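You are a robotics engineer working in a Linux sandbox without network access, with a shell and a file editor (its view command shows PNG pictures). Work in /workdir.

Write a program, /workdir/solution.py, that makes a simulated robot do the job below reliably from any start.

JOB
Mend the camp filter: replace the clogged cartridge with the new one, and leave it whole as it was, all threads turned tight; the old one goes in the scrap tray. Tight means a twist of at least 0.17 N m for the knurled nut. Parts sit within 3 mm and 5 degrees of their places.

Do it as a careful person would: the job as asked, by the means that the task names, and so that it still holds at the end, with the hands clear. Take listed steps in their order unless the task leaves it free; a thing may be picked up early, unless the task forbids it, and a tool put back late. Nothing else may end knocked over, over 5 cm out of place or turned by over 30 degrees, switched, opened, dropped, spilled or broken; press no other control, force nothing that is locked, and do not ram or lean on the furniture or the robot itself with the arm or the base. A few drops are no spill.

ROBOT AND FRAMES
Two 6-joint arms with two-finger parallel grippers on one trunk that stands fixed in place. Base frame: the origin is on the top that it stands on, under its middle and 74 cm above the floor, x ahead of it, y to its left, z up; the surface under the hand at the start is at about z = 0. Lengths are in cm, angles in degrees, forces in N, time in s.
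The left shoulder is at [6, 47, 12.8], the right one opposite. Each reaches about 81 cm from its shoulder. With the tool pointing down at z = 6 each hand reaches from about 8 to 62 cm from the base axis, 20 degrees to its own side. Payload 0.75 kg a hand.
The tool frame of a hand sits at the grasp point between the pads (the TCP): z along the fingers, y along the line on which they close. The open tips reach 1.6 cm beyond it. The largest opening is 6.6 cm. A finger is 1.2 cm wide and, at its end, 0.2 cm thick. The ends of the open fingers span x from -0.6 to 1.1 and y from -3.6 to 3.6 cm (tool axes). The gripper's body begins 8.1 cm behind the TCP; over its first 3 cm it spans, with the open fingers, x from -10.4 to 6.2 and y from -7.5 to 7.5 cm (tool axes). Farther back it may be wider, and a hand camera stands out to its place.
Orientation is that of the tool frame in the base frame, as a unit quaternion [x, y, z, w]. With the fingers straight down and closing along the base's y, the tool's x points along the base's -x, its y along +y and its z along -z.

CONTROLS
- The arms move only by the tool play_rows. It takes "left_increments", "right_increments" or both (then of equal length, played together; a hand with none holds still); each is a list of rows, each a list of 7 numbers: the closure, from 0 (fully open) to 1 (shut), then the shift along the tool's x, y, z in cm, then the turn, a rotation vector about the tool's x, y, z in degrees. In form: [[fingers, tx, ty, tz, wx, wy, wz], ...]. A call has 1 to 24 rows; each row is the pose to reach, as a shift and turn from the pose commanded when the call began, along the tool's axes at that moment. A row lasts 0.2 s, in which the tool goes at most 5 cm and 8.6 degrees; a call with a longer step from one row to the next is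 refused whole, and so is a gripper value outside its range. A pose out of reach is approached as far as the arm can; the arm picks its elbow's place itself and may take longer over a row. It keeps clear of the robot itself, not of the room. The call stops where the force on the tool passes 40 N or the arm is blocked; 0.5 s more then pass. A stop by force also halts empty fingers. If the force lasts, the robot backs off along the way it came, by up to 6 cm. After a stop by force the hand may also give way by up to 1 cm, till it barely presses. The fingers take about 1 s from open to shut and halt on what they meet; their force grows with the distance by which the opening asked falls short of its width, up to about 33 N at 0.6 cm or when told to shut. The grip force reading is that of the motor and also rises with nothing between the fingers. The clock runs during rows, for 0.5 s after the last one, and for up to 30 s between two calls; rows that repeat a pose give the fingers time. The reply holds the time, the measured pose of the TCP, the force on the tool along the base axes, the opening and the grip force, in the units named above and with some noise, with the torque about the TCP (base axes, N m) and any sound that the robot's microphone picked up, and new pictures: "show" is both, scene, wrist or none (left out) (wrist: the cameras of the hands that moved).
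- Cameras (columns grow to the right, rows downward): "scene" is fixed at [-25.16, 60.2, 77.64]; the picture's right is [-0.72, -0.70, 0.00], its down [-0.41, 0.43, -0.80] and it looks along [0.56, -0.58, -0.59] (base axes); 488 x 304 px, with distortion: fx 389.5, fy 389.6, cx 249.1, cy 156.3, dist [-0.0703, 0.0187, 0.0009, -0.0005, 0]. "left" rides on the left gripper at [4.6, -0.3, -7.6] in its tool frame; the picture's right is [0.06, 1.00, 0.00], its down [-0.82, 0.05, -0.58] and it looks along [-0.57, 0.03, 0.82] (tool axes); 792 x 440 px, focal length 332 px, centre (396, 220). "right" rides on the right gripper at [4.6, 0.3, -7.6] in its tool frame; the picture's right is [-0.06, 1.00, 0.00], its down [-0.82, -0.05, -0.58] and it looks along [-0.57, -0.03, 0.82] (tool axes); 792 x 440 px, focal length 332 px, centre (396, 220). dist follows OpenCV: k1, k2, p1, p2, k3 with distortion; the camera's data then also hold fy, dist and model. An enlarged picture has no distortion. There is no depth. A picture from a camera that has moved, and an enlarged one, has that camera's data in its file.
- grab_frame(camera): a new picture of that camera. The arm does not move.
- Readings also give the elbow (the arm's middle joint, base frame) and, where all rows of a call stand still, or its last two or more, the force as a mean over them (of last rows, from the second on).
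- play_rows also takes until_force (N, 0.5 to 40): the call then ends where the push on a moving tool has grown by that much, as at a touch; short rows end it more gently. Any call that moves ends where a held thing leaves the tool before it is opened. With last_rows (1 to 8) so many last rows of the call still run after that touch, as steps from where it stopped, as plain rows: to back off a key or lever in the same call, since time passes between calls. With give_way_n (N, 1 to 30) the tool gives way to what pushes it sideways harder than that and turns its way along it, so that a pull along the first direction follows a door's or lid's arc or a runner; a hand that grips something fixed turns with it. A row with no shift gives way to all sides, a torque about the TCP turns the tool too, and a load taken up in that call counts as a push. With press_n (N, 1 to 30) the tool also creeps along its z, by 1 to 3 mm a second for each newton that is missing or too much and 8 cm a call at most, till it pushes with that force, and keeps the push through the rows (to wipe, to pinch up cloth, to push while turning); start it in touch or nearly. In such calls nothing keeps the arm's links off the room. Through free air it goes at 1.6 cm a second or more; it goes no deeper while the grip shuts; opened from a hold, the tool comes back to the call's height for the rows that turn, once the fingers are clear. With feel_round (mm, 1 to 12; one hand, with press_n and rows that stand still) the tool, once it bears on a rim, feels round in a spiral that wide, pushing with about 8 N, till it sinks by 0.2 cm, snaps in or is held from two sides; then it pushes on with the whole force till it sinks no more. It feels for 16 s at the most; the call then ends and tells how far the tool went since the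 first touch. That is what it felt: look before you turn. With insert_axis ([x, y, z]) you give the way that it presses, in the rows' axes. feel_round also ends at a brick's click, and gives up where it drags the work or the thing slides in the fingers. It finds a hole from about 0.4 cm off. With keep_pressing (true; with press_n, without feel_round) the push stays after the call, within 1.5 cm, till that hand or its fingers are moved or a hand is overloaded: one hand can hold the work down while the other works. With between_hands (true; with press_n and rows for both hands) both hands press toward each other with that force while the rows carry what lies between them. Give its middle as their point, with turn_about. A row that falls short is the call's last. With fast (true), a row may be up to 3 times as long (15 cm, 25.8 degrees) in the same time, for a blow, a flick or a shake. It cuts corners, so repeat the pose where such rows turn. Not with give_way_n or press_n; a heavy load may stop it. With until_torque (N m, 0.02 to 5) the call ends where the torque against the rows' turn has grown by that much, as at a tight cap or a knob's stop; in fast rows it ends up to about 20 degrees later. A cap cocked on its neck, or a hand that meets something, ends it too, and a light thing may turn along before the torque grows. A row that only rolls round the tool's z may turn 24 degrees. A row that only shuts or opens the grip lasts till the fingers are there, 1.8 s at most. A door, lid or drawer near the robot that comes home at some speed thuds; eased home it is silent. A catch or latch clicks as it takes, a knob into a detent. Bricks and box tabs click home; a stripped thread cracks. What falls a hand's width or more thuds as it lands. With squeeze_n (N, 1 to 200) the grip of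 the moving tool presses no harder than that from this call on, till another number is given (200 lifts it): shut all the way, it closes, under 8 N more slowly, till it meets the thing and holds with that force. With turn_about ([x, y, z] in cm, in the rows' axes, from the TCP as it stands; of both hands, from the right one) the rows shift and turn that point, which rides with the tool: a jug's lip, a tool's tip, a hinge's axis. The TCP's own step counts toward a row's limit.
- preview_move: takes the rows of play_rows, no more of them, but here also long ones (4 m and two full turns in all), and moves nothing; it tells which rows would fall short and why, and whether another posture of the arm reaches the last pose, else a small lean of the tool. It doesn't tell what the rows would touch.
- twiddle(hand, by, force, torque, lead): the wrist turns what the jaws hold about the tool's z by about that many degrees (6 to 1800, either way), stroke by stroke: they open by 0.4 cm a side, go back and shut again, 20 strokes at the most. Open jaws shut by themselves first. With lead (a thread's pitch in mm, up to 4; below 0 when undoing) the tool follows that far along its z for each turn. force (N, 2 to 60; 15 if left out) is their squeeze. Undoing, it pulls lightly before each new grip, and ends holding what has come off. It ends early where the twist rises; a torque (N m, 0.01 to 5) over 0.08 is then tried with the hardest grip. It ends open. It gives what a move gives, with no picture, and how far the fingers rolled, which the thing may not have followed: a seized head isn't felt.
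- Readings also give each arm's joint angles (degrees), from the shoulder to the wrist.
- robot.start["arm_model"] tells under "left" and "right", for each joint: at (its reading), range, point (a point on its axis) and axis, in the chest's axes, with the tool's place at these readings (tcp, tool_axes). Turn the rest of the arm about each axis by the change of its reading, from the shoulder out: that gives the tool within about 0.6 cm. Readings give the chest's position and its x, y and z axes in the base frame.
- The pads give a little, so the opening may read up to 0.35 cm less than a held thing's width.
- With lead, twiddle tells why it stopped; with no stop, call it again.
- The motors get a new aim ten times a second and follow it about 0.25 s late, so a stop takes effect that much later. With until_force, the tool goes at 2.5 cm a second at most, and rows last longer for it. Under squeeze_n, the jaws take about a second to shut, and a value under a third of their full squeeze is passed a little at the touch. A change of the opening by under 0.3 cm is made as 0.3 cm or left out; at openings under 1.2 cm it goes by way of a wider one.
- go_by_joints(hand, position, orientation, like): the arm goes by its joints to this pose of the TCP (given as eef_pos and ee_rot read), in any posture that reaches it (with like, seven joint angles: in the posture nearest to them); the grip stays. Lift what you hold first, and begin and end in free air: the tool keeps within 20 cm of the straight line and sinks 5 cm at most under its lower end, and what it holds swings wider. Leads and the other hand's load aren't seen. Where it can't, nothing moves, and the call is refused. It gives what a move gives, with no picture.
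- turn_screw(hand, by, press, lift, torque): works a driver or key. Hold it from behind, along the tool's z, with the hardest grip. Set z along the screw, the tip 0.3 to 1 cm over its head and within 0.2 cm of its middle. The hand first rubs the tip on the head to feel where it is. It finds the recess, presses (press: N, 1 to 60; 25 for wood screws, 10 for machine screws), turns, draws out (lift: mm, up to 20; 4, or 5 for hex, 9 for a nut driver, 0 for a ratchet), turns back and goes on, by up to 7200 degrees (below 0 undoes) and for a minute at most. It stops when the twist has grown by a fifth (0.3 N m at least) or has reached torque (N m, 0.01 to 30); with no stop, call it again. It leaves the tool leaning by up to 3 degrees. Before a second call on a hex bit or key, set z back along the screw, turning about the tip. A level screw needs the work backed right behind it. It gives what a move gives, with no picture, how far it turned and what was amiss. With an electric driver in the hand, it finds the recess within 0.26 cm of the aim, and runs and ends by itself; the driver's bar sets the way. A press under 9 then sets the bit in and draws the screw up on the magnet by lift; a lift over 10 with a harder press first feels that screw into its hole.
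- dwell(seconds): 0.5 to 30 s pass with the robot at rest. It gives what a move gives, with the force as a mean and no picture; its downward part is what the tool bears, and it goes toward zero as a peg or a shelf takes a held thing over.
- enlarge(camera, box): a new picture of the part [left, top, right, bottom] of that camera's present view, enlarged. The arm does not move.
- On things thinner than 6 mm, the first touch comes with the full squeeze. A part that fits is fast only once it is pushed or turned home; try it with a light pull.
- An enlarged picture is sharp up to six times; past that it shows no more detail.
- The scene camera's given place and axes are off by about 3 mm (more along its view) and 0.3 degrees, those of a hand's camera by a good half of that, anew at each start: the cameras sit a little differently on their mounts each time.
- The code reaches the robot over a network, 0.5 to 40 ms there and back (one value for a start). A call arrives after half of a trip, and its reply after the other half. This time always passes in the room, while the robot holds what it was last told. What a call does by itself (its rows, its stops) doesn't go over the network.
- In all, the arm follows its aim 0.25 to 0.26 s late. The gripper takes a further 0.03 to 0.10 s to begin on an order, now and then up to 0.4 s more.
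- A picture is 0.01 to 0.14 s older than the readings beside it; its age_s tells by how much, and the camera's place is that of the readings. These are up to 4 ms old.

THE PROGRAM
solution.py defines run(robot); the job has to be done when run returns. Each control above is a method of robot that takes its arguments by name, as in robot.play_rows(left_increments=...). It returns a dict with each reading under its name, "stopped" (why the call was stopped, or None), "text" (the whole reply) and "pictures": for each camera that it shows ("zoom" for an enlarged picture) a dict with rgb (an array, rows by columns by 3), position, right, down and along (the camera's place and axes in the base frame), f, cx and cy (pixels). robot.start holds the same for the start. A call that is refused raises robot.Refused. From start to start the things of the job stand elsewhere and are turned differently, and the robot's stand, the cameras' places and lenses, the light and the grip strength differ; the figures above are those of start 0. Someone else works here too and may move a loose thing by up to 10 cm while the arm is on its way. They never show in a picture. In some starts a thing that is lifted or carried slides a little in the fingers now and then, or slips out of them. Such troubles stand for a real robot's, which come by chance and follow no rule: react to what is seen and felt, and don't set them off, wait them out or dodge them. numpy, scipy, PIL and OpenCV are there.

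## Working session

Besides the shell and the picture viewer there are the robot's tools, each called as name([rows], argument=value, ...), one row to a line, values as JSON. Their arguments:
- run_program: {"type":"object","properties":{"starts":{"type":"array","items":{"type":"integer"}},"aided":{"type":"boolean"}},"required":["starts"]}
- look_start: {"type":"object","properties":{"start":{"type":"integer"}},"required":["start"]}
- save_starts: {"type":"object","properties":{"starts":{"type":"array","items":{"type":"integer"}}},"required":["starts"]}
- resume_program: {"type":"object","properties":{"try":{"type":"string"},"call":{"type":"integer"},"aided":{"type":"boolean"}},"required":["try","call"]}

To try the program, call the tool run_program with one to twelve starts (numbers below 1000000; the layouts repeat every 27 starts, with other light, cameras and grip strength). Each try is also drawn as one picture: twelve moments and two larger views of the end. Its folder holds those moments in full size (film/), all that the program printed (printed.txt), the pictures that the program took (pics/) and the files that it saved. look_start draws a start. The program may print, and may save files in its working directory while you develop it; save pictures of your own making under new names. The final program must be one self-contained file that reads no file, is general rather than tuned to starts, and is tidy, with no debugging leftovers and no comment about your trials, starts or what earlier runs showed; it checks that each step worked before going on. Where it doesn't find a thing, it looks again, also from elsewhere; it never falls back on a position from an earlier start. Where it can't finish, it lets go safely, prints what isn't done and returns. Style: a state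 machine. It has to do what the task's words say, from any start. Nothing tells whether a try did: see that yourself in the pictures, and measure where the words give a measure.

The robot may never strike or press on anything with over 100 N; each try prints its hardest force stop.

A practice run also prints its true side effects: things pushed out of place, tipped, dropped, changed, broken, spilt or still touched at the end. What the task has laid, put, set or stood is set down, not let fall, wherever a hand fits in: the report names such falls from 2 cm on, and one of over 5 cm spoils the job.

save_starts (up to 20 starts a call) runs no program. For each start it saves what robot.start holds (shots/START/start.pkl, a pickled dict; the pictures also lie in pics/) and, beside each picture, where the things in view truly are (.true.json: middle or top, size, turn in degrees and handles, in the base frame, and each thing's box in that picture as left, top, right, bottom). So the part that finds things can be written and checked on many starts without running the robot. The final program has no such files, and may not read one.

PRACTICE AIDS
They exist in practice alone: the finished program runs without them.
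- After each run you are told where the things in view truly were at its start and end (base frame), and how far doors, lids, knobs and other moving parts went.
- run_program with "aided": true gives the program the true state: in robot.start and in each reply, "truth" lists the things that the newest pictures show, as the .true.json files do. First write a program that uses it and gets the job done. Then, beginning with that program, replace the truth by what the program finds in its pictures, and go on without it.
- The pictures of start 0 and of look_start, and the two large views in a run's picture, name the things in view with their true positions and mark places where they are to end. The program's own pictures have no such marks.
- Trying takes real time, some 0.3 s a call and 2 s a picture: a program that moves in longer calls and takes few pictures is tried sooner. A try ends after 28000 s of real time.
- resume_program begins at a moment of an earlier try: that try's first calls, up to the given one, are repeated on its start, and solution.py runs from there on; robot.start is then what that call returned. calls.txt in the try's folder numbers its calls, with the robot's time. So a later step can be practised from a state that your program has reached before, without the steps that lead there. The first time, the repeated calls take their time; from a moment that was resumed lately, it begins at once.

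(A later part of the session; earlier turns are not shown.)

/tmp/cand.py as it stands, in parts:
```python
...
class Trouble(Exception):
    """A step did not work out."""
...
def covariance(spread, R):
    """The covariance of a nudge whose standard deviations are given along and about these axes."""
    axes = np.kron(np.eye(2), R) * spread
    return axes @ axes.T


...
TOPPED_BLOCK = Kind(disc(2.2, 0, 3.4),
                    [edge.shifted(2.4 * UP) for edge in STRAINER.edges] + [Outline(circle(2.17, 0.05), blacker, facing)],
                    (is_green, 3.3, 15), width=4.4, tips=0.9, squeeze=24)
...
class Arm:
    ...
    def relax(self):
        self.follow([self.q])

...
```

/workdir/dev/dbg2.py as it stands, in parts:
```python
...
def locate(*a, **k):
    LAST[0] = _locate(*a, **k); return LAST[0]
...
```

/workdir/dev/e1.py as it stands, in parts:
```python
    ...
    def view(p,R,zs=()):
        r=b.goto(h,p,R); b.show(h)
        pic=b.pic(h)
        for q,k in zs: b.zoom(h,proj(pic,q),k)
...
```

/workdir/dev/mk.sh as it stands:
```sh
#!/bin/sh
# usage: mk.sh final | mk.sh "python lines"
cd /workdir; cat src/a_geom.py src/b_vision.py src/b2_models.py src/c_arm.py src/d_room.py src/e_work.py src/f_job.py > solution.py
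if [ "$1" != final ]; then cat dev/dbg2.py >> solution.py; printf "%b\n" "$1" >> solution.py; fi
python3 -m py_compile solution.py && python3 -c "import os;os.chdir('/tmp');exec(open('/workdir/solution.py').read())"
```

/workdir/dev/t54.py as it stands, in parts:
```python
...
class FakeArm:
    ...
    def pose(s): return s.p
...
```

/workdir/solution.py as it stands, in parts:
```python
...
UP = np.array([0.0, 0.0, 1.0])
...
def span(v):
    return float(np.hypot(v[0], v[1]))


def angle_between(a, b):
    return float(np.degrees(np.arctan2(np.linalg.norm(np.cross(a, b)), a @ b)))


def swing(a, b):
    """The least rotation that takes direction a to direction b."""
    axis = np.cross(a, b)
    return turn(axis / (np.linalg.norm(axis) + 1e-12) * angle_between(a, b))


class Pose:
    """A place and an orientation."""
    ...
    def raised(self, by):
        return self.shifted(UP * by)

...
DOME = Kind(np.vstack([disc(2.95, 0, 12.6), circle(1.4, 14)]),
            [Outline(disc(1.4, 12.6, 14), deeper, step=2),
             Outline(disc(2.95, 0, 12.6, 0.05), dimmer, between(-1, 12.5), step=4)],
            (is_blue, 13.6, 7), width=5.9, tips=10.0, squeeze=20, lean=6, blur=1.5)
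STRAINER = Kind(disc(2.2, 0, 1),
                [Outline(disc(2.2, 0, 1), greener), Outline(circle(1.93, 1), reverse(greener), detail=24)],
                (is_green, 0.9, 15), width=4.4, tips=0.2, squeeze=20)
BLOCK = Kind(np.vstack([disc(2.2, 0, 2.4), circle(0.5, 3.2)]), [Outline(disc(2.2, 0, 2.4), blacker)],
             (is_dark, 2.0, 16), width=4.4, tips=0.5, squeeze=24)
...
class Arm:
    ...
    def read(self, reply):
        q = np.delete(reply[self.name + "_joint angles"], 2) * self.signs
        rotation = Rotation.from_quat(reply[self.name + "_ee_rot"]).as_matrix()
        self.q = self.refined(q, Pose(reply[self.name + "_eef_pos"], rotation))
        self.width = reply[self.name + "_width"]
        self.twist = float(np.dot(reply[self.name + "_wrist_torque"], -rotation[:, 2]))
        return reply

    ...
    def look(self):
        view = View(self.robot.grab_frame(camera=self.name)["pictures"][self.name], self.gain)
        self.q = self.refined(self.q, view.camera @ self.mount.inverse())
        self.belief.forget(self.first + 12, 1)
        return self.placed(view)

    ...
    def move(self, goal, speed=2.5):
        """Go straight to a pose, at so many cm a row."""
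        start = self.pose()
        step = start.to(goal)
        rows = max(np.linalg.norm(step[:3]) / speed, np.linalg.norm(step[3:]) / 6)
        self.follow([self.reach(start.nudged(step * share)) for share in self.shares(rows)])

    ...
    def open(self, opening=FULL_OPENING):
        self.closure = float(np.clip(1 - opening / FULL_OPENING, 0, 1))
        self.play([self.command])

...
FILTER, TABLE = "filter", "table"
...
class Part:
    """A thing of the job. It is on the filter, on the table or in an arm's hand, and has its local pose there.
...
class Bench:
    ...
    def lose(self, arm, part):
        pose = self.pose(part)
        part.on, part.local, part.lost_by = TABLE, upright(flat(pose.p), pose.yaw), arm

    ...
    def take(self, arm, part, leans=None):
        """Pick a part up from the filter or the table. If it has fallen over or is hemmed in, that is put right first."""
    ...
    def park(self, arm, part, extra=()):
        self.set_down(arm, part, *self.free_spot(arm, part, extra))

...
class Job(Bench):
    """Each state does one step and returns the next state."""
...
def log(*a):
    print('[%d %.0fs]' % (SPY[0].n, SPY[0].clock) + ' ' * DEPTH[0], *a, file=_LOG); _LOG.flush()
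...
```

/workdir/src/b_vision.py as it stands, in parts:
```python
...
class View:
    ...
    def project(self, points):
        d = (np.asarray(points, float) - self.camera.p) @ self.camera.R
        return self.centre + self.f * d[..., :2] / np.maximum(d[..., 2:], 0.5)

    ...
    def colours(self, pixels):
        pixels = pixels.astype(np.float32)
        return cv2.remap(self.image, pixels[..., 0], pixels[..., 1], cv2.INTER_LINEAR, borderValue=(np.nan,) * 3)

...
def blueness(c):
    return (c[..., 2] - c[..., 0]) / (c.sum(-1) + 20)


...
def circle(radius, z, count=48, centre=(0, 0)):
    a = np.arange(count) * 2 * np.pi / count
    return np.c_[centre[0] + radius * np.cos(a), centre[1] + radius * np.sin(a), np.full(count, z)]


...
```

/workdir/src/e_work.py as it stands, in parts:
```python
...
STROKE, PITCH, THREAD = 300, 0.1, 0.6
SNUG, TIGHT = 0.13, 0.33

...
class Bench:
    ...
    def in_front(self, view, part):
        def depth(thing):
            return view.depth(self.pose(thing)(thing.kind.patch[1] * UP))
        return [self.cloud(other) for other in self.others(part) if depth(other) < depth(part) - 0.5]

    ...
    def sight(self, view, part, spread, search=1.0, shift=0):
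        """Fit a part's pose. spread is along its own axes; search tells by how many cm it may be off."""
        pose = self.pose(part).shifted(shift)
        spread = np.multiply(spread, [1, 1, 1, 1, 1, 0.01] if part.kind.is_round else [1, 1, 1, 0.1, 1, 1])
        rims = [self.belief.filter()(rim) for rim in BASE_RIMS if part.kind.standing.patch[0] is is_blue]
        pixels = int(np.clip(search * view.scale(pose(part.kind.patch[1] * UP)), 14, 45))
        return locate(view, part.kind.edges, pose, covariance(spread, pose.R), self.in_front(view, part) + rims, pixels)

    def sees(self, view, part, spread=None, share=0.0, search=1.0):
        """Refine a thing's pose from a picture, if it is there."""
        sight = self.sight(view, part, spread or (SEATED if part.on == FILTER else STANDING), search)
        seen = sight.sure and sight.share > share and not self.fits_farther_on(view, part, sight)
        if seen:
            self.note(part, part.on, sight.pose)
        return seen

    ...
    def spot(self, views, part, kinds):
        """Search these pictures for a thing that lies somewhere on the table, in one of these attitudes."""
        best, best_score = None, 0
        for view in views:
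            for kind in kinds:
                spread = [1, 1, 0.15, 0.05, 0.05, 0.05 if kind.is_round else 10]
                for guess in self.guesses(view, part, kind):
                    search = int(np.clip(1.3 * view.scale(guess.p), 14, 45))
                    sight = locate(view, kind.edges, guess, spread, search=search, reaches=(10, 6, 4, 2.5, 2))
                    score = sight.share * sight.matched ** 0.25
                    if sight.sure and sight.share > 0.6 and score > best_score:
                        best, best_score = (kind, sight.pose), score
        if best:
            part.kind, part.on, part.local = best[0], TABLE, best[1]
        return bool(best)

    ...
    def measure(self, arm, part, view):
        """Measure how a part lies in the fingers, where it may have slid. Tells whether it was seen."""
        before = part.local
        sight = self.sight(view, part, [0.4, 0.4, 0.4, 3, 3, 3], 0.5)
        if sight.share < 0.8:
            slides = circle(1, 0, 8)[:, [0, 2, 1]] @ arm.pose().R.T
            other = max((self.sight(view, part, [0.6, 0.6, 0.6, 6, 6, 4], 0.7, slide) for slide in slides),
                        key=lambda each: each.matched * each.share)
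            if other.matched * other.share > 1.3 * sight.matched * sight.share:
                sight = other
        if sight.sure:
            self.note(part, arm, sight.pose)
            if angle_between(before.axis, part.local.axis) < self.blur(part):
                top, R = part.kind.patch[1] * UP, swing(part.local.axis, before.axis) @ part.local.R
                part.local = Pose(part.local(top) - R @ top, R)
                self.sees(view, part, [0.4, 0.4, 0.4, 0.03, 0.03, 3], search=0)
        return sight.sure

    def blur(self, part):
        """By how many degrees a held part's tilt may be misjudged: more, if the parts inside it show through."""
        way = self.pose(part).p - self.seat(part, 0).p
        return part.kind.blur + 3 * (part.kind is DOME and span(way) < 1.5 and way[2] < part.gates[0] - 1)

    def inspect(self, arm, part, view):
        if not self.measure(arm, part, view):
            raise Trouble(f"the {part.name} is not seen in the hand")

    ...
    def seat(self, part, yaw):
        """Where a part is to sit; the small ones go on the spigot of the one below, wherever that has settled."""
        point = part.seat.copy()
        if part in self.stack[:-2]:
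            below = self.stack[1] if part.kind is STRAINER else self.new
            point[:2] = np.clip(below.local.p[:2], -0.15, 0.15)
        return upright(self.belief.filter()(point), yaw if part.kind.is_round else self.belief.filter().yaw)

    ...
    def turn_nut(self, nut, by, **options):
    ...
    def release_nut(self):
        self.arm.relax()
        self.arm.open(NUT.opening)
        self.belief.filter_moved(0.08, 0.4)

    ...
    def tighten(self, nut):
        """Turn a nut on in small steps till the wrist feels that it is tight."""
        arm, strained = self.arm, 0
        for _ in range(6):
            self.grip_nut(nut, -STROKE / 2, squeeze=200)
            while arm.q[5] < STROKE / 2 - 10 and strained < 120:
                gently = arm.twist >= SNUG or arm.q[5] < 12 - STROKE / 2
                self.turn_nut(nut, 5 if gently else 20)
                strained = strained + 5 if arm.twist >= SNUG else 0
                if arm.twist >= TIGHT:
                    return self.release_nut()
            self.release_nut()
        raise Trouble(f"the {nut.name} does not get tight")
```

```bash
cd /workdir && cp -r src src_bak9 && python3 - <<'E'
import re
p='src/e_work.py'; s=open(p).read()
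old=s[s.index("            if angle_between(before.axis, part.local.axis) < self.blur(part):"):s.index("    def inspect(self")]
new='''            if self.encloses_stack(part) or angle_between(before.axis, part.local.axis) < part.kind.blur:
                top, R = part.kind.patch[1] * UP, swing(part.local.axis, before.axis) @ part.local.R
                part.local = Pose(part.local(top) - R @ top, R)
                self.sees(view, part, [0.4, 0.4, 0.4, 0.03, 0.03, 3], search=0)
        return sight.sure

    def encloses_stack(self, part):
        """Whether it is the dome, with the parts that show through it and spoil the measure of its tilt inside."""
        way = self.pose(part).p - self.seat(part, 0).p
        return part.kind is DOME and span(way) < 1.5 and way[2] < part.gates[0] - 1

'''
s=s.replace(old,new)
s=s.replace('''        before = part.local
        sight = self.sight(view, part, [0.4, 0.4, 0.4, 3, 3, 3], 0.5)''','''        before, guided = part.local, self.encloses_stack(part)
        sight = self.sight(view, part, [0.4, 0.4, 0.4, 3, 3, 3], 0.5)''')
s=s.replace("if self.encloses_stack(part) or angle_between","if guided or angle_between")
open(p,'w').write(s)
E
dev/mk.sh final && cp solution.py /tmp/a.py && sed 's/if sight.share < 0.8:/if sight.share < 0.8 and not guided:/' solution.py > /tmp/b.py && for f in final_v3.py ; do python3 dev/t54.py /workdir/$f; done; python3 dev/t54.py /tmp/a.py; python3 dev/t54.py /tmp/b.py; grep -n "class Sight" -A40 src/b_vision.py; grep -n "^def locate" -A50 src/b_vision.py
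```

```text
138 not sure 0 raw tilt percentiles [0.69 2.25 2.46 2.87]
042_start101/v0552_r.pkl z 0.0 rawtilt 2.3 share 0.65 ok True tilt 6.6 shift 1.47 dz 0.03 true tilt 1
038_start20/v0669_r.pkl z 0.0 rawtilt 2.5 share 0.69 ok True tilt 5.7 shift 1.29 dz 0.00 true tilt 1
052_start339/v0541_r.pkl z 0.0 rawtilt 2.3 share 0.69 ok True tilt 5.1 shift 1.16 dz -0.00 true tilt 1
030_start18/v0635_r.pkl z 0.0 rawtilt 1.7 share 0.83 ok True tilt 0.0 shift 0.16 dz -0.01 true tilt 2
040_start101/v0567_r.pkl z -0.0 rawtilt 2.9 share 0.69 ok True tilt 0.0 shift 0.14 dz 0.04 true tilt 1
033_start15/v0554_r.pkl z -0.1 rawtilt 2.6 share 0.68 ok True tilt 0.0 shift 0.11 dz 0.04 true tilt 1
040_start101/v0731_r.pkl z 0.0 rawtilt 2.3 share 0.65 ok True tilt 0.0 shift 0.09 dz 0.02 true tilt 1
040_start101/v0810_r.pkl z -0.0 rawtilt 2.9 share 0.67 ok True tilt 0.0 shift 0.07 dz 0.01 true tilt 1
033_start15/v0533_r.pkl z 1.3 rawtilt 1.6 share 0.71 ok True tilt 0.0 shift 0.06 dz -0.03 true tilt 0
030_start20/v0527_r.pkl z 1.5 rawtilt 1.1 share 0.74 ok True tilt 0.0 shift 0.06 dz -0.03 true tilt 0
138 not sure 0 raw tilt percentiles [0.69 2.25 2.46 2.87]
030_start18/v0635_r.pkl z 0.0 rawtilt 1.7 share 0.83 ok True tilt 0.0 shift 0.16 dz -0.01 true tilt 2
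040_start101/v0567_r.pkl z -0.0 rawtilt 2.9 share 0.69 ok True tilt 0.0 shift 0.14 dz 0.04 true tilt 1
033_start15/v0554_r.pkl z -0.1 rawtilt 2.6 share 0.68 ok True tilt 0.0 shift 0.11 dz 0.04 true tilt 1
040_start101/v0731_r.pkl z 0.0 rawtilt 2.3 share 0.65 ok True tilt 0.0 shift 0.09 dz 0.02 true tilt 1
040_start101/v0810_r.pkl z -0.0 rawtilt 2.9 share 0.67 ok True tilt 0.0 shift 0.07 dz 0.01 true tilt 1
033_start15/v0533_r.pkl z 1.3 rawtilt 1.6 share 0.71 ok True tilt 0.0 shift 0.06 dz -0.03 true tilt 0
030_start20/v0527_r.pkl z 1.5 rawtilt 1.1 share 0.74 ok True tilt 0.0 shift 0.06 dz -0.03 true tilt 0
042_start101/v0542_r.pkl z 1.4 rawtilt 0.7 share 0.70 ok True tilt 0.0 shift 0.06 dz -0.03 true tilt 0
040_start101/v0548_r.pkl z 1.5 rawtilt 2.2 share 0.64 ok True tilt 0.0 shift 0.05 dz -0.03 true tilt 0
047_start115/v0658_r.pkl z 1.5 rawtilt 0.6 share 0.79 ok True tilt 0.0 shift 0.05 dz -0.35 true tilt 0
138 not sure 0 raw tilt percentiles [0.69 2.25 2.46 2.87]
030_start18/v0635_r.pkl z 0.0 rawtilt 1.7 share 0.83 ok True tilt 0.0 shift 0.16 dz -0.01 true tilt 2
040_start101/v0567_r.pkl z -0.0 rawtilt 2.9 share 0.69 ok True tilt 0.0 shift 0.14 dz 0.04 true tilt 1
033_start15/v0554_r.pkl z -0.1 rawtilt 2.6 share 0.68 ok True tilt 0.0 shift 0.11 dz 0.04 true tilt 1
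040_start101/v0731_r.pkl z 0.0 rawtilt 2.3 share 0.65 ok True tilt 0.0 shift 0.09 dz 0.02 true tilt 1
040_start101/v0810_r.pkl z -0.0 rawtilt 2.9 share 0.67 ok True tilt 0.0 shift 0.07 dz 0.01 true tilt 1
033_start15/v0533_r.pkl z 1.3 rawtilt 1.6 share 0.71 ok True tilt 0.0 shift 0.06 dz -0.03 true tilt 0
030_start20/v0527_r.pkl z 1.5 rawtilt 1.1 share 0.74 ok True tilt 0.0 shift 0.06 dz -0.03 true tilt 0
042_start101/v0542_r.pkl z 1.4 rawtilt 0.7 share 0.70 ok True tilt 0.0 shift 0.06 dz -0.03 true tilt 0
040_start101/v0548_r.pkl z 1.5 rawtilt 2.2 share 0.64 ok True tilt 0.0 shift 0.05 dz -0.03 true tilt 0
047_start115/v0658_r.pkl z 1.5 rawtilt 0.6 share 0.79 ok True tilt 0.0 shift 0.05 dz -0.35 true tilt 0
285:class Sighting:
286-    """The outcome of a fit: the pose, what the picture told about it, and how well the edges agreed."""
287-
288-    def __init__(self, pose, information, matched, expected):
289-        self.pose, self.information, self.matched = pose, information, matched
290-        self.expected, self.share = expected, matched / max(expected, 1)
291-        self.sure = matched >= 20 and self.share > 0.45
292-
293-
294-def traced(view, edges, pose, mask):
295-    """For each edge, those of its points that are in sight, with their pixels and normals."""
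296-    for edge in edges:
297-        points, normals = edge.trace(view, pose)
298-        pixels = view.project(pose(points))
299-        shown = view.shows(pixels, view.hidden if edge.on_top else mask)
300-        if shown.any():
301-            yield edge, points[shown], pixels[shown], normals[shown]
302-
303-
304-def best_shift(view, edges, pose, mask, reach):
305-    """The shift in the picture at which most edges pass their tests."""
306-    steps = np.arange(-reach, reach + 1, max(1.5, reach / 24))
307-    shifts = np.stack(np.meshgrid(steps, steps), -1).reshape(-1, 2)
308-    total = -0.01 * np.linalg.norm(shifts, axis=1)
309-    gap = max(2.0, steps[1] - steps[0])
310-    for edge, _, pixels, normals in traced(view, edges, pose, mask):
311-        pixels, normals = pixels[::2], normals[::2]
312-        at = pixels[None] + shifts[:, None]
313-        score = edge.test(view.colours(at - gap * normals), view.colours(at + gap * normals))
314-        total = total + (np.clip(np.nan_to_num(score), 0, 1) * view.shows(at, view.hidden)).sum(1)
315-    return shifts[total.argmax()]
316-
317-
318-def best_lean(view, edges, pose, blockers, reach):
319-    """The pose, leant about its foot by up to so many degrees, at which most edges pass their tests."""
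320-    steps = np.arange(-reach, reach + 0.01, 0.25)
321-    leans = np.stack(np.meshgrid(steps, steps, [0.0]), -1).reshape(-1, 3)
322-    total = -1.5 * np.linalg.norm(leans, axis=1)
323-    for edge, points, _, normals in traced(view, edges, pose, view.cover(blockers)):
324-        at = view.project(pose(points) + np.cross(np.radians(leans)[:, None], pose(points) - pose.p))
325-        score = edge.test(view.colours(at - 2 * normals), view.colours(at + 2 * normals))
330:def locate(view, edges, guess, spread, blockers=(), search=0, start=None, reaches=(6, 4, 2.5, 2)):
331-    """Fit a thing's pose to its edges.
332-
333-    spread: the guess's standard deviations or its covariance; search: how many pixels off it may seem;
334-    start: the pose to begin with, if not the guess.
335-    """
336-    spread = np.asarray(spread, float)
337-    prior = np.linalg.inv(spread if spread.ndim == 2 else np.diag(spread ** 2))
338-    mask, pose = view.cover(blockers), start or guess
339-    x = guess.to(pose)
340-    shift = best_shift(view, edges, pose, mask, search) if search else np.zeros(2)
341-    for reach in reaches:
342-        rows = [(points, normals, *find_edges(view, pixels + shift, normals, reach, edge.test))
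343-                for edge, points, pixels, normals in traced(view, edges, pose, mask)]
344-        shift = np.zeros(2)
345-        if not rows:
346-            return Sighting(guess, np.zeros((6, 6)), 0, 0)
347-        points, normals, seen, found, due = (np.concatenate(column) for column in zip(*rows))
348-        points, normals, seen = points[found], normals[found], seen[found]
349-        noise = 0.3 * np.sqrt(max(len(points) / 15, 1))
350-        for width in (4 * reach, reach, reach / 3, reach / 4, reach / 4):
351-            world = pose(points)
352-            pixels = view.project(world)
353-            miss = ((pixels - seen) * normals).sum(1)
354-            across = np.c_[normals, -(normals * (pixels - view.centre)).sum(1) / view.f]
355-            pull = across @ view.camera.R.T * (view.f / view.depth(world))[:, None]
356-            J = np.c_[pull, np.radians(np.cross(world - pose.p, pull))]
357-            weight = 1 / (1 + (miss / width) ** 2) / noise ** 2
358-            information = J.T @ (J * weight[:, None])
359-            x = x - np.linalg.solve(information + prior, J.T @ (weight * miss) + prior @ x)
360-            pose = guess.nudged(x)
361-    close = np.abs(miss) < np.maximum(1.2, 0.05 * view.f / view.depth(world))
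362-    return Sighting(pose, information, int(close.sum()), int(due.sum()))
363-
```

```bash
cd /workdir && python3 - <<'E'
p='src/e_work.py'; s=open(p).read()
s=s.replace('''        return locate(view, part.kind.edges, pose, covariance(spread, pose.R), self.in_front(view, part) + rims, pixels)
''','''        sight = locate(view, part.kind.edges, pose, covariance(spread, pose.R), self.in_front(view, part) + rims, pixels)
        sight.sure = sight.sure and not self.is_lone_strainer(view, part.kind, sight.pose)
        return sight

    @staticmethod
    def is_lone_strainer(view, kind, pose):
        """Without the carbon block under it, the strainer shows the table through its hole instead of the block's spigot."""
        if kind is not TOPPED_BLOCK:
            return False
        return np.median(blueness(view.colours(view.project(pose(circle(0.2, 3.3, 6)))[None]))) < -0.07
''')
s=s.replace('''                    score = sight.share * sight.matched ** 0.25
''','''                    score = sight.share * sight.matched ** 0.25 * (not self.is_lone_strainer(view, kind, sight.pose))
''')
s=s.replace('''                if arm.twist >= TIGHT:
                    return self.release_nut()
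            self.release_nut()
        raise Trouble(f"the {nut.name} does not get tight")
''','''                if arm.twist >= TIGHT and self.resists(nut) and self.resists(nut):
                    return self.release_nut()
            self.release_nut()
        raise Trouble(f"the {nut.name} does not get tight")

    def resists(self, nut):
        """Whether the twist of a tight nut comes again after the arm has shed all strain."""
        self.arm.relax()
        self.turn_nut(nut, 3)
        return self.arm.twist >= TIGHT
''')
s=s.replace("SNUG, TIGHT = 0.13, 0.33","SNUG, TIGHT = 0.13, 0.3")
open(p,'w').write(s)
E
grep -n "def colours" -A10 src/b_vision.py; ls runs | tail -20; ls runs/053*; cat dev/x11.py; ls runs/047_start114/*.pk; cat dev/dbg2.py
```

```text
44:    def colours(self, pixels):
45-        pixels = pixels.astype(np.float32)
46-        return cv2.remap(self.image, pixels[..., 0], pixels[..., 1], cv2.INTER_LINEAR, borderValue=(np.nan,) * 3)
47-
48-    def cover(self, clouds, margin=3):
49-        """The mask of what is hidden, with the outlines of these point clouds added."""
50-        mask = self.hidden.copy()
51-        for cloud in clouds:
52-            cloud = cloud[self.depth(cloud) > 0.5]
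53-            if len(cloud) > 2:
54-                hull = cv2.convexHull(np.round(self.project(cloud)).astype(np.int32))
050_start328
050_start329
050_start330
050_start331
051_start320
051_start332
051_start333
051_start334
051_start335
051_start336
051_start337
051_start338
051_start339
051_start340
051_start341
051_start342
052_start334
052_start336
052_start339
053_start336
calls.txt
film
film.png
follow.txt
log.txt
pics
printed.txt
solution.py

def _state(job, nut):
    SPY[0].grab_frame(camera=job.arm.name); T = SPY[0].truth; p = job.pose(nut).p
    t = min(T['knurled nut'], key=lambda x: np.linalg.norm(np.array(x['centre'])[:2] - p[:2]))
    return t['yaw'], t['centre']
def _pb(job):
    arm = job.arm
    arm.read(SPY[0].start); arm.command = arm.q - arm.lag(arm.q, 0); arm.take_command()
    job.belief.filter_moved(1.5, 5); job.view_filter(); job.view_filter()
    nut = job.nuts[1]
    job.come_to_nut(nut); job.grip_nut(nut, -60, squeeze=200)
    log('CHECK start', _state(job, nut))
    for k in range(4):
        job.turn_nut(nut, 3); log('CHECK q6 %.1f twist %.2f' % (arm.q[5], arm.twist), _state(job, nut), arm.width)
    for k in range(14):
        job.turn_nut(nut, -6); log('CHECK q6 %.1f twist %.2f' % (arm.q[5], arm.twist), _state(job, nut), arm.width)
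    job.release_nut()
    arm.rest()
Job.put_back = _pb
runs/047_start114/s0000_survey.pk
runs/047_start114/s0048_make_room.pk
runs/047_start114/s0072_draw_near.pk
runs/047_start114/s0091_take_apart.pk
runs/047_start114/s0177_take_apart.pk
runs/047_start114/s0255_take_apart.pk
runs/047_start114/s0278_take_apart.pk
runs/047_start114/s0302_take_apart.pk
runs/047_start114/s0326_take_apart.pk
runs/047_start114/s0348_take_apart.pk
runs/047_start114/s0348_take_out_old.pk
runs/047_start114/s0372_scrap_old.pk
runs/047_start114/s0404_put_together.pk
runs/047_start114/s0437_put_together.pk
runs/047_start114/s0444_recover.pk
runs/047_start114/s0460_put_together.pk
runs/047_start114/s0520_put_together.pk
runs/047_start114/s0552_put_together.pk
runs/047_start114/s0598_put_together.pk
runs/047_start114/s0655_put_together.pk
runs/047_start114/s0655_start_nuts.pk
runs/047_start114/s0688_start_nuts.pk
runs/047_start114/s0723_run_nuts_down.pk
runs/047_start114/s0723_start_nuts.pk
runs/047_start114/s0826_tighten_nuts.pk
runs/047_start114/s0855_tighten_nuts.pk
runs/047_start114/s0879_put_back.pk
runs/047_start114/s0879_tighten_nuts.pk


# ======== development only
import pickle, time, zlib, os, traceback, functools, json
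np.set_printoptions(precision=2, suppress=True, linewidth=250)
_LOG = open('log.txt', 'w')
NAMES = {'dome': 'filter dome', 'yoke': 'yoke bar', 'strainer': 'strainer disc', 'near nut': 'knurled nut', 'far nut': 'knurled nut'}
class Spy:
    def __init__(s, robot):
        s._r = robot; s.start = robot.start; s.Refused = robot.Refused; s.n = 0; s.clock = 0; s.truth = {}; s.last = robot.start; s.pics = 0
        s.note(robot.start)
    def note(s, r):
        s.clock = r.get('clock', s.clock)
        if 'right_force' in r: s.last = r
        if 'truth' in r:
            T = {}
            for x in r['truth']: T.setdefault(x['name'], []).append(x)
            s.truth = T
    def __getattr__(s, name):
        def call(**kw):
            try: r = getattr(s._r, name)(**kw)
            except s.Refused as e:
                log('  REFUSED', name, e); raise
            s.n += 1; s.note(r)
            extra = [l for l in r.get('text', '').split('\n') if l and not l.startswith(('left_', 'right_', 'clock', 'chest', 'left joints', 'right joints')) and 'times; it has' not in l and l != 'taken' and not l.startswith('stops so far')]
            if extra or r.get('stopped'): log('  ROBOT:', name, r.get('stopped'), extra)
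            return r
        return call
SPY = [None]; DEPTH = [0]; JOB = [None]
def log(*a):
    print('[%d %.0fs]' % (SPY[0].n, SPY[0].clock) + ' ' * DEPTH[0], *a, file=_LOG); _LOG.flush()
def true_of(part):
    T = SPY[0].truth.get(NAMES.get(part.name, part.name), [])
    if not T or part.local is None: return ''
    P = JOB[0].pose(part) @ getattr(part.kind, 'rest', Pose()); mid = P(UP * part.kind.standing.height / 2)
    t = min(T, key=lambda x: np.linalg.norm(np.array(x['centre']) - mid))
    s = 'true %s tilt %s err %s' % (t['centre'], t['tilt'], mid - t['centre'])
    if not part.kind.standing.is_round: s += ' yaw err %.1f' % wrap(P.yaw - t['yaw'], 180)
    return s
def true_filter():
    T = SPY[0].truth.get('filter base'); F = JOB[0].belief.filter()
    return 'F %s %.1f' % (F.p[:2], F.yaw) + (' err %s %.1f tilt %s' % (F.p[:2] - T[0]['centre'][:2], wrap(F.yaw - T[0]['yaw'], 180), T[0]['tilt']) if T else '')
def keep(view, tag, **more):
    d = dict(view.__dict__); d['image'] = cv2.imencode('.jpg', np.clip(d['image'], 0, 255).astype(np.uint8), [1, 95])[1]; d['camera'] = (view.camera.p, view.camera.R); d.update(more)
    open('v%04d_%s.pkl' % (view.n, tag.replace(' ', '_')), 'wb').write(zlib.compress(pickle.dumps(d), 1))
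def short(a):
    if isinstance(a, Part): return a.name
    if isinstance(a, Arm): return a.name[0]
    if isinstance(a, Pose): return 'P%s' % a.p
    if isinstance(a, (View, list)): return ''
    if isinstance(a, float): return '%.2f' % a
    return str(a)
def hook(cls, name, before=None, after=None):
    f = getattr(cls, name)
    @functools.wraps(f)
    def g(self, *a, **k):
        if before: log(name, *[short(x) for x in a]); DEPTH[0] += 1
        try: r = f(self, *a, **k)
        finally:
            if before: DEPTH[0] -= 1
        if after: after(self, r, *a, **k)
        return r
    setattr(cls, name, g)
for n in 'take put_right draw_clear examine set_down fit unscrew start_nut tighten run_down find slide line_up close_on calibrate view_filter is_in_place'.split(): hook(Job, n, before=True)
_locate = locate; LAST = [None]
def locate(*a, **k):
    LAST[0] = _locate(*a, **k); return LAST[0]
def ms(): return '%d/%.2f' % (LAST[0].matched, LAST[0].share)
def _look(arm, view):
    view.n = SPY[0].n; view.truth = SPY[0].truth; view.hand = (arm.pose().p, arm.pose().R); view.arm = arm.name; view.width = arm.width
    view.parts = {p.name: (str(getattr(p.on, 'name', p.on)), JOB[0].pose(p).p, JOB[0].pose(p).R) for p in JOB[0].parts if p.local is not None}
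    view.filter = JOB[0].belief.state[26:].copy()
    if KEEP: keep(view, arm.name[0])
hook(Arm, 'placed', after=lambda a, r, v: _look(a, r))
hook(Job, 'sees_filter', after=lambda j, r, arm, view, **k: log('filter', arm.name[0], r, ms(), true_filter(), arm.errors()))
hook(Job, 'sees', after=lambda j, r, view, part, *a, **k: log('sees', part.name, r, ms(), part.local.p, 'tilt', LAST[0].pose.axis[:2] * 57.3, true_of(part)))
hook(Job, 'shows_strainer', after=lambda j, r, view: log('strainer shows', r))
hook(Job, 'measure', after=lambda j, r, arm, part, view: (not r or angle_between(part.local.axis, -UP) > part.kind.lean + 3) and log('measure', r, part.name, part.local.p, part.local.axis, true_of(part)))
hook(Job, 'spot', after=lambda j, r, views, part, kinds: log('spot', part.name, r, 'as', part.kind.tilt, part.local and '%.0f' % part.local.yaw, part.local and part.local.p, true_of(part)))
def F(arm): r = SPY[0].last; return 'F %s' % r[arm.name + '_force']
hook(Arm, 'nod', after=lambda a, r, d: log('nod %.2f -> %.2f' % (d, r), 'z %.2f' % a.pose().p[2], F(a)))
hook(Arm, 'shut', after=lambda a, r, s: log('shut', a.width, SPY[0].last[a.name + '_finger_force'], F(a)))
hook(Arm, 'roll', after=lambda a, r, by, *x, **k: a.closure == 1 and log('roll %.0f' % by, 'q6 %.1f lag %.1f twist %.2f' % (a.q[5], a.command[5] - a.q[5], a.twist), a.width, F(a)))
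hook(Arm, 'settle', after=lambda a, r, goal, point=(0, 0, 0), hover=0, **k: log('settled', a.pose(a.q + a.dip(hover))(point) - goal(point), goal.to(a.pose(a.q + a.dip(hover)))[3:]))
KEEP = True
KINDS = dict(NUT=NUT, YOKE=YOKE, DOME=DOME, STRAINER=STRAINER, BLOCK=BLOCK, TOPPED_BLOCK=TOPPED_BLOCK, RING=RING, CARTRIDGE=CARTRIDGE, TRAY=TRAY)
def dump(job, state):
    class P(pickle.Pickler):
        def persistent_id(s, o):
            if o is SPY[0]: return ('robot', 0)
            if o is job.setbacks: return ('setbacks', 0)
            if callable(o) and getattr(o, '__self__', None) is job: return ('state', o.__name__)
            if isinstance(o, Fallen): return ('fallen', next(k for k, v in KINDS.items() if v is o.standing), float(o.tilt))
            if isinstance(o, Kind): return ('kind', next(k for k, v in KINDS.items() if v is o))
            if isinstance(o, type) and o.__name__ in ('Arm', 'Belief', 'Part', 'Pose'): return ('class', o.__name__)
    with open('s%04d_%s.pk' % (SPY[0].n, state.__name__), 'wb') as f: P(f).dump((job.__dict__, state.__name__, SPY[0].n))
def undump(path):
    class U(pickle.Unpickler):
        def persistent_load(s, i): return SPY[0] if i[0] == 'robot' else Fallen(KINDS[i[1]], i[2]) if i[0] == 'fallen' else KINDS[i[1]] if i[0] == 'kind' else (Trouble, SPY[0].Refused) if i[0] == 'setbacks' else getattr(job, i[1]) if i[0] == 'state' else globals()[i[1]]
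    job = Job.__new__(Job); d, name, n = U(open(path, 'rb')).load(); job.__dict__.update(d); SPY[0].n = n
    b = job.belief
    for p in job.parts + [job.__dict__.get('strainer', job.old)]: p.__dict__.setdefault('lost_by', None)
    job.__dict__.setdefault('strainer', Part("strainer disc", STRAINER, (0, 0, 14), [0.8], on=TABLE))
    for a in (job.arm, job.helper): a.__dict__.setdefault('relative_calls', 99)
    if len(b.state) == 27:
        k = list(range(12)) + list(range(13, 25)) + [26, 27, 28]; s = np.zeros(29); D = np.eye(29); s[k] = b.state; D[np.ix_(k, k)] = b.doubt; b.state, b.doubt = s, D
        for a in (job.arm, job.helper): a.first = 0 if a.name == 'right' else 13
    return job, getattr(job, name)
def wrap_state(name):
    f = getattr(Job, name)
    @functools.wraps(f)
    def g(job):
        dump(job, getattr(job, name)); log('== STATE', name, time.strftime('%H:%M:%S'))
        if name == STOP_AT: return None
        try: return f(job)
        except Exception as e:
            log('!! TROUBLE', e, ' < '.join(f.name for f in traceback.extract_tb(e.__traceback__)[::-1] if f.name not in ('g', 'step'))); raise
    setattr(Job, name, g)
for n in 'survey make_room draw_near take_apart take_out_old scrap_old put_together start_nuts run_nuts_down tighten_nuts put_back recover give_up'.split(): wrap_state(n)
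RESUME = None; STOP_AT = None
def run(robot):
    SPY[0] = Spy(robot)
    try:
        if RESUME:
            job, state = undump('/workdir/runs/' + RESUME); JOB[0] = job
            job.run(state)
        else:
            JOB[0] = Job(SPY[0]); JOB[0].run(JOB[0].survey)
    except Exception:
        log(traceback.format_exc()); print(traceback.format_exc().split('\n')[-2])
    print('calls', SPY[0].n, 'clock', SPY[0].clock)
_FOL = open('follow.txt', 'w'); _follow = Arm.follow
def follow(arm, path):
    path = np.array([arm.q] + list(path)); _follow(arm, path[1:])
    who = traceback.extract_stack(limit=2)[0].name
    print(json.dumps([SPY[0].n, arm.name, who, arm.closure] + [np.round(x, 3).tolist() for x in (path[0], path[-2], path[-1], arm.command, arm.q)]), file=_FOL); _FOL.flush()
Arm.follow = follow
hook(Job, 'sits', after=lambda j, r, part: r or log('sits', part.name, r, (j.belief.filter().inverse() @ j.pose(part)).p - part.seat))
```

```bash
cd /workdir && dev/mk.sh "RESUME='047_start114/s0855_tighten_nuts.pk'; KEEP=False" && cat dev/x10.py >> solution.py && cat > dev/x12.py <<'E'

# the strainer alone is carried off, and taken for the topped block
_ta = Job.take_apart; DONE = []
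def _take_apart(job):
    block = job.stack[1]
    if not DONE and job.stack[-2].on == TABLE and block.on == FILTER:
        DONE.append(1); arm = job.arm
        s = Part("strainer disc", STRAINER, (0, 0, 14), [0.8]); job.parts.append(s)
        block.kind = BLOCK
        job.take(arm, s); job.park(arm, s); job.parts.remove(s)
        block.kind, block.on, block.local = TOPPED_BLOCK, TABLE, Pose(s.local.p, s.local.R)
        block.local.p[2] = 0
        for k in range(2):
            ok = job.sees(arm.look(), block); log('CHECK taken for block', ok)
            arm.move(arm.pose().raised(2.4))
        if not ok:
            job.lose(arm, block); raise Trouble('did not stay')
    return _ta(job)
_take_apart.__name__ = 'take_apart'; Job.take_apart = _take_apart
E
grep -n "STATE\|take " runs/047_start114/log.txt | head -30
```

```text
1:[0 0s] == STATE survey 01:33:53
14:[48 55s] == STATE make_room 01:34:49
15:[48 55s] take r new cartridge
29:[72 84s] == STATE draw_near 01:35:21
39:[91 114s] == STATE take_apart 01:35:54
85:[177 236s] == STATE take_apart 01:38:34
128:[255 355s] == STATE take_apart 01:41:39
129:[255 355s] take r yoke
144:[278 384s] == STATE take_apart 01:42:01
145:[278 384s] take r dome
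161:[302 416s] == STATE take_apart 01:42:24
162:[302 416s] take r carbon block
177:[326 445s] == STATE take_apart 01:42:49
178:[326 445s] take r seal ring
192:[348 472s] == STATE take_apart 01:43:12
193:[348 472s] == STATE take_out_old 01:43:12
194:[348 472s] take r clogged cartridge
207:[372 508s] == STATE scrap_old 01:43:49
210:[374 510s] take l clogged cartridge 
228:[404 551s] == STATE put_together 01:44:36
229:[404 551s] take r new cartridge
255:[437 586s] == STATE put_together 01:45:06
256:[437 586s] take r seal ring
261:[444 595s] !! TROUBLE the seal ring is not under the hand close_on < pick < take < put_together
262:[444 595s] == STATE recover 01:45:11
268:[460 614s] == STATE put_together 01:45:21
269:[460 614s] take r seal ring
314:[520 678s] == STATE put_together 01:46:12
315:[520 678s] take r carbon block
340:[552 715s] == STATE put_together 01:46:45
```

resume_program(try="047_start114", call=855, aided=true)

```text
start 114: the program ran to its end; ended at 1187 s after 131 calls; force stops 0; side effects: wf base was pushed out of place; picture: runs/054_start114/film.png
truly, at the start (base frame, cm): new cartridge middle [30.4, -24.0, 4.3], turned -118.0 degrees; carbon block middle [37.0, -5.0, 13.2], turned -90.0 degrees; strainer disc middle [37.0, -5.0, 14.5], turned -90.0 degrees; filter dome middle [37.0, -5.0, 10.0], turned -90.0 degrees; yoke bar middle [37.0, -5.0, 17.5], turned -90.0 degrees; knurled nut middle [37.0, 0.2, 18.8], turned -90.0 degrees; knurled nut middle [37.0, -10.2, 18.8], turned -90.0 degrees; clogged cartridge middle [37.0, -5.0, 8.1], turned -90.0 degrees; scrap top [38.0, 22.0, 0.4], turned -90.0 degrees; filter base middle [37.0, -5.0, 9.4], turned -90.0 degrees; scrap tray middle [38.0, 22.0, 1.3], turned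 -90.0 degrees; filter leaflet middle [62.4, 24.2, 13.3], turned -76.0 degrees
truly, at the end (base frame, cm): new cartridge middle [36.2, -14.0, 8.1], turned -89.0 degrees; seal ring middle [36.3, -13.9, 11.2], turned -100.0 degrees; carbon block middle [36.2, -14.0, 13.2], turned -115.0 degrees; strainer disc middle [36.2, -14.0, 14.5], turned -114.0 degrees; filter dome middle [36.2, -14.0, 10.0], turned -95.0 degrees; yoke bar middle [36.3, -14.0, 17.5], turned -94.0 degrees; knurled nut middle [36.7, -8.8, 18.9], turned -121.0 degrees; knurled nut middle [35.9, -19.2, 18.8], turned 53.0 degrees; clogged cartridge middle [37.7, 22.3, 4.7], turned -52.0 degrees; scrap top [38.0, 22.0, 0.4], turned -90.0 degrees; scrap tray middle [38.0, 22.0, 1.3], turned -90.0 degrees
calls 986 clock 1187.2
```

```bash
cd /workdir && grep "roll\|CHECK\|STATE" runs/054_start114/log.txt | grep -v "^.*roll -4" | cut -c1-130 | head -120; ls dev/x12.py
```

```text
[855 1112s] == STATE tighten_nuts 09:31:02
[867 1124s]  roll 5 q6 -149.0 lag 1.2 twist 0.18 2.27 F [4.1, 3.1, 12.3]
[868 1124s]  CHECK far nut q6 -149.0 twist 0.18 (-159.0, -95.0, 0) 2.27
[869 1125s]  roll 5 q6 -143.8 lag 1.0 twist 0.22 2.27 F [7.1, 6.1, 13.8]
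[870 1125s]  CHECK far nut q6 -143.8 twist 0.22 (-164.0, -95.0, 0) 2.27
[871 1126s]  roll 5 q6 -138.7 lag 0.9 twist 0.25 2.27 F [0.7, -0.6, 6.0]
[872 1126s]  CHECK far nut q6 -138.7 twist 0.25 (-169.0, -95.0, 0) 2.27
[873 1126s]  roll 5 q6 -133.7 lag 0.9 twist 0.29 2.27 F [-0.6, -2.9, 4.5]
[874 1126s]  CHECK far nut q6 -133.7 twist 0.29 (-174.0, -95.0, 0) 2.27
[875 1127s]  roll 5 q6 -129.0 lag 1.2 twist 0.23 2.27 F [-1.0, -0.9, 6.4]
[876 1127s]  CHECK far nut q6 -129.0 twist 0.23 (-179.0, -95.0, 0) 2.27
[877 1128s]  roll 5 q6 -124.1 lag 1.3 twist 0.28 2.27 F [-2.3, -2.7, 3.2]
[878 1128s]  CHECK far nut q6 -124.1 twist 0.28 (177.0, -95.0, 0) 2.27
[879 1129s]  roll 5 q6 -118.9 lag 1.1 twist 0.27 2.27 F [1.9, 1.2, 6.8]
[880 1129s]  CHECK far nut q6 -118.9 twist 0.27 (172.0, -95.0, 0) 2.27
[881 1130s]  roll 5 q6 -114.1 lag 1.3 twist 0.30 2.27 F [6.8, 5.3, 12.6]
[882 1130s]  CHECK far nut q6 -114.1 twist 0.30 (168.0, -95.0, 0) 2.27
[884 1131s]  roll 3 q6 -112.5 lag 1.4 twist 0.34 2.27 F [1.4, 2.5, -1.6]
[885 1131s]  CHECK far nut q6 -112.5 twist 0.34 (166.0, -95.0, 0) 2.27
[887 1132s]  roll 3 q6 -110.4 lag 0.9 twist 0.16 2.25 F [1.3, -0.6, -1.0]
[888 1132s]  CHECK far nut q6 -110.4 twist 0.16 (166.0, -95.0, 0) 2.25
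[889 1133s]  roll 5 q6 -105.8 lag 1.3 twist 0.25 2.2 F [-2.8, -3.8, -5.2]
[890 1133s]  CHECK far nut q6 -105.8 twist 0.25 (165.0, -95.0, 0) 2.2
[891 1134s]  roll 5 q6 -100.6 lag 1.1 twist 0.17 2.15 F [3.6, 1.7, 1.0]
[892 1134s]  CHECK far nut q6 -100.6 twist 0.17 (165.0, -95.0, 0) 2.15
[893 1135s]  roll 5 q6 -95.6 lag 1.2 twist 0.33 2.12 F [0.7, 0.4, -0.7]
[894 1135s]  CHECK far nut q6 -95.6 twist 0.33 (164.0, -95.0, 0) 2.12
[896 1136s]  roll 3 q6 -94.0 lag 1.4 twist 0.27 2.12 F [-7.6, -9.4, -10.7]
[897 1136s]  CHECK far nut q6 -94.0 twist 0.27 (163.0, -95.0, 0) 2.12
[898 1137s]  roll 5 q6 -89.1 lag 1.4 twist 0.33 2.12 F [-1.8, -3.1, -3.5]
[899 1137s]  CHECK far nut q6 -89.1 twist 0.33 (159.0, -95.0, 0) 2.12
[901 1138s]  roll 3 q6 -87.7 lag 1.6 twist 0.35 2.12 F [-7.3, -7.7, -9.3]
[902 1138s]  CHECK far nut q6 -87.7 twist 0.35 (158.0, -95.0, 0) 2.12
[904 1140s]  roll 3 q6 -86.1 lag 1.4 twist 0.29 2.12 F [-7.1, -9.5, -10.2]
[905 1140s]  CHECK far nut q6 -86.1 twist 0.29 (156.0, -96.0, 0) 2.12
[906 1141s]  roll 5 q6 -81.3 lag 1.6 twist 0.41 2.12 F [0.3, -2.0, -1.4]
[907 1141s]  CHECK far nut q6 -81.3 twist 0.41 (152.0, -96.0, 0) 2.12
[909 1142s]  roll 3 q6 -80.0 lag 1.7 twist 0.29 2.12 F [-8.1, -8.9, -9.1]
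[910 1142s]  CHECK far nut q6 -80.0 twist 0.29 (151.0, -96.0, 0) 2.12
[911 1143s]  roll 5 q6 -75.2 lag 1.9 twist 0.43 2.12 F [0.3, 0.4, 0.2]
[912 1143s]  CHECK far nut q6 -75.2 twist 0.43 (146.0, -96.0, 0) 2.12
[914 1144s]  roll 3 q6 -74.0 lag 1.8 twist 0.39 2.12 F [-3.2, -5.0, -3.5]
[915 1144s]  CHECK far nut q6 -74.0 twist 0.39 (145.0, -96.0, 0) 2.12
[917 1146s]  roll 3 q6 -72.7 lag 1.7 twist 0.41 2.12 F [1.6, 0.1, -2.0]
[918 1146s]  CHECK far nut q6 -72.7 twist 0.41 (144.0, -96.0, 0) 2.12
[920 1148s] == STATE tighten_nuts 09:32:23
[932 1158s] CHECK undo (144.0, -96.0, 0)
[934 1159s] CHECK far nut q6 -4.9 twist -0.28 (147.0, -96.0, 0) 2.27
[936 1160s] CHECK far nut q6 -9.1 twist -0.32 (151.0, -96.0, 0) 2.27
[938 1160s] CHECK far nut q6 -12.9 twist -0.29 (154.0, -96.0, 0) 2.27
[940 1161s] CHECK far nut q6 -17.1 twist -0.28 (159.0, -96.0, 0) 2.27
[942 1162s] CHECK far nut q6 -21.3 twist -0.24 (163.0, -96.0, 0) 2.27
[944 1162s] CHECK far nut q6 -25.2 twist -0.22 (167.0, -95.0, 0) 2.27
[946 1163s] CHECK far nut q6 -29.3 twist -0.21 (171.0, -95.0, 0) 2.27
[948 1164s] CHECK far nut q6 -33.1 twist -0.17 (174.0, -95.0, 0) 2.27
[950 1165s] CHECK far nut q6 -37.4 twist -0.22 (179.0, -95.0, 0) 2.27
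[952 1166s] CHECK far nut q6 -41.2 twist -0.17 (-178.0, -95.0, 0) 2.27
[954 1166s] CHECK far nut q6 -45.3 twist -0.15 (-173.0, -95.0, 0) 2.27
[956 1167s] CHECK far nut q6 -49.5 twist -0.20 (-169.0, -95.0, 0) 2.27
[958 1168s] CHECK far nut q6 -53.7 twist -0.18 (-165.0, -95.0, 0) 2.27
[960 1169s] CHECK far nut q6 -57.5 twist -0.10 (-161.0, -95.0, 0) 2.27
[962 1170s] CHECK far nut q6 -61.6 twist -0.15 (-157.0, -95.0, 0) 2.27
[964 1170s] CHECK far nut q6 -65.5 twist -0.16 (-153.0, -95.0, 0) 2.27
[966 1171s] CHECK far nut q6 -69.6 twist -0.17 (-149.0, -95.0, 0) 2.27
[968 1172s] CHECK far nut q6 -73.8 twist -0.15 (-145.0, -95.0, 0) 2.27
[970 1173s] CHECK far nut q6 -77.4 twist -0.12 (-141.0, -95.0, 0) 2.27
[972 1174s] CHECK far nut q6 -81.5 twist -0.11 (-137.0, -95.0, 0) 2.27
[974 1174s] CHECK far nut q6 -85.5 twist -0.08 (-133.0, -95.0, 0) 2.27
[976 1175s] CHECK far nut q6 -89.8 twist -0.12 (-129.0, -94.0, 0) 2.27
[978 1176s] CHECK far nut q6 -93.6 twist -0.07 (-125.0, -94.0, 0) 2.27
[980 1177s] CHECK far nut q6 -98.0 twist -0.10 (-121.0, -94.0, 0) 2.27
dev/x12.py
```

```bash
cd /workdir && grep ROBOT runs/054_start114/log.txt; dev/mk.sh final && cp solution.py final_v4.py && awk 'length>130' solution.py | wc -l; dev/mk.sh "RESUME='047_start114/s0302_take_apart.pk'; KEEP=False; STOP_AT='take_out_old'" && cat dev/x12.py >> solution.py
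```

```text
0
```

resume_program(try="047_start114", call=302, aided=true)

```text
start 114: the program ran to its end; ended at 540 s after 110 calls; force stops 0; side effects: wf base was pushed out of place; picture: runs/055_start114/film.png
truly, at the start (base frame, cm): new cartridge middle [30.4, -24.0, 4.3], turned -118.0 degrees; carbon block middle [37.0, -5.0, 13.2], turned -90.0 degrees; strainer disc middle [37.0, -5.0, 14.5], turned -90.0 degrees; filter dome middle [37.0, -5.0, 10.0], turned -90.0 degrees; yoke bar middle [37.0, -5.0, 17.5], turned -90.0 degrees; knurled nut middle [37.0, 0.2, 18.8], turned -90.0 degrees; knurled nut middle [37.0, -10.2, 18.8], turned -90.0 degrees; clogged cartridge middle [37.0, -5.0, 8.1], turned -90.0 degrees; scrap top [38.0, 22.0, 0.4], turned -90.0 degrees; filter base middle [37.0, -5.0, 9.4], turned -90.0 degrees; scrap tray middle [38.0, 22.0, 1.3], turned -90.0 degrees; filter leaflet middle [62.4, 24.2, 13.3], turned -76.0 degrees
truly, at the end (base frame, cm): new cartridge middle [18.1, -9.2, 4.3], turned -68.0 degrees; seal ring middle [10.1, -21.5, 0.4], turned -66.0 degrees; carbon block middle [30.0, -59.5, 1.6], turned -174.0 degrees; strainer disc middle [31.0, -44.9, 0.5], turned -121.0 degrees; filter dome middle [44.7, -52.1, 7.0], turned -154.0 degrees; yoke bar middle [42.6, -33.2, 0.5], turned -161.0 degrees; knurled nut middle [26.4, -31.8, 0.9], turned -66.0 degrees; knurled nut middle [20.5, -21.0, 0.9], turned 3.0 degrees; clogged cartridge middle [36.6, -14.0, 8.1], turned -95.0 degrees; scrap top [38.0, 22.0, 0.4], turned -90.0 degrees; filter base middle [36.6, -14.0, 9.4], turned -95.0 degrees; scrap tray middle [38.0, 22.0, 1.3], turned -90.0 degrees
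Setback: did not stay
calls 412 clock 539.7
```

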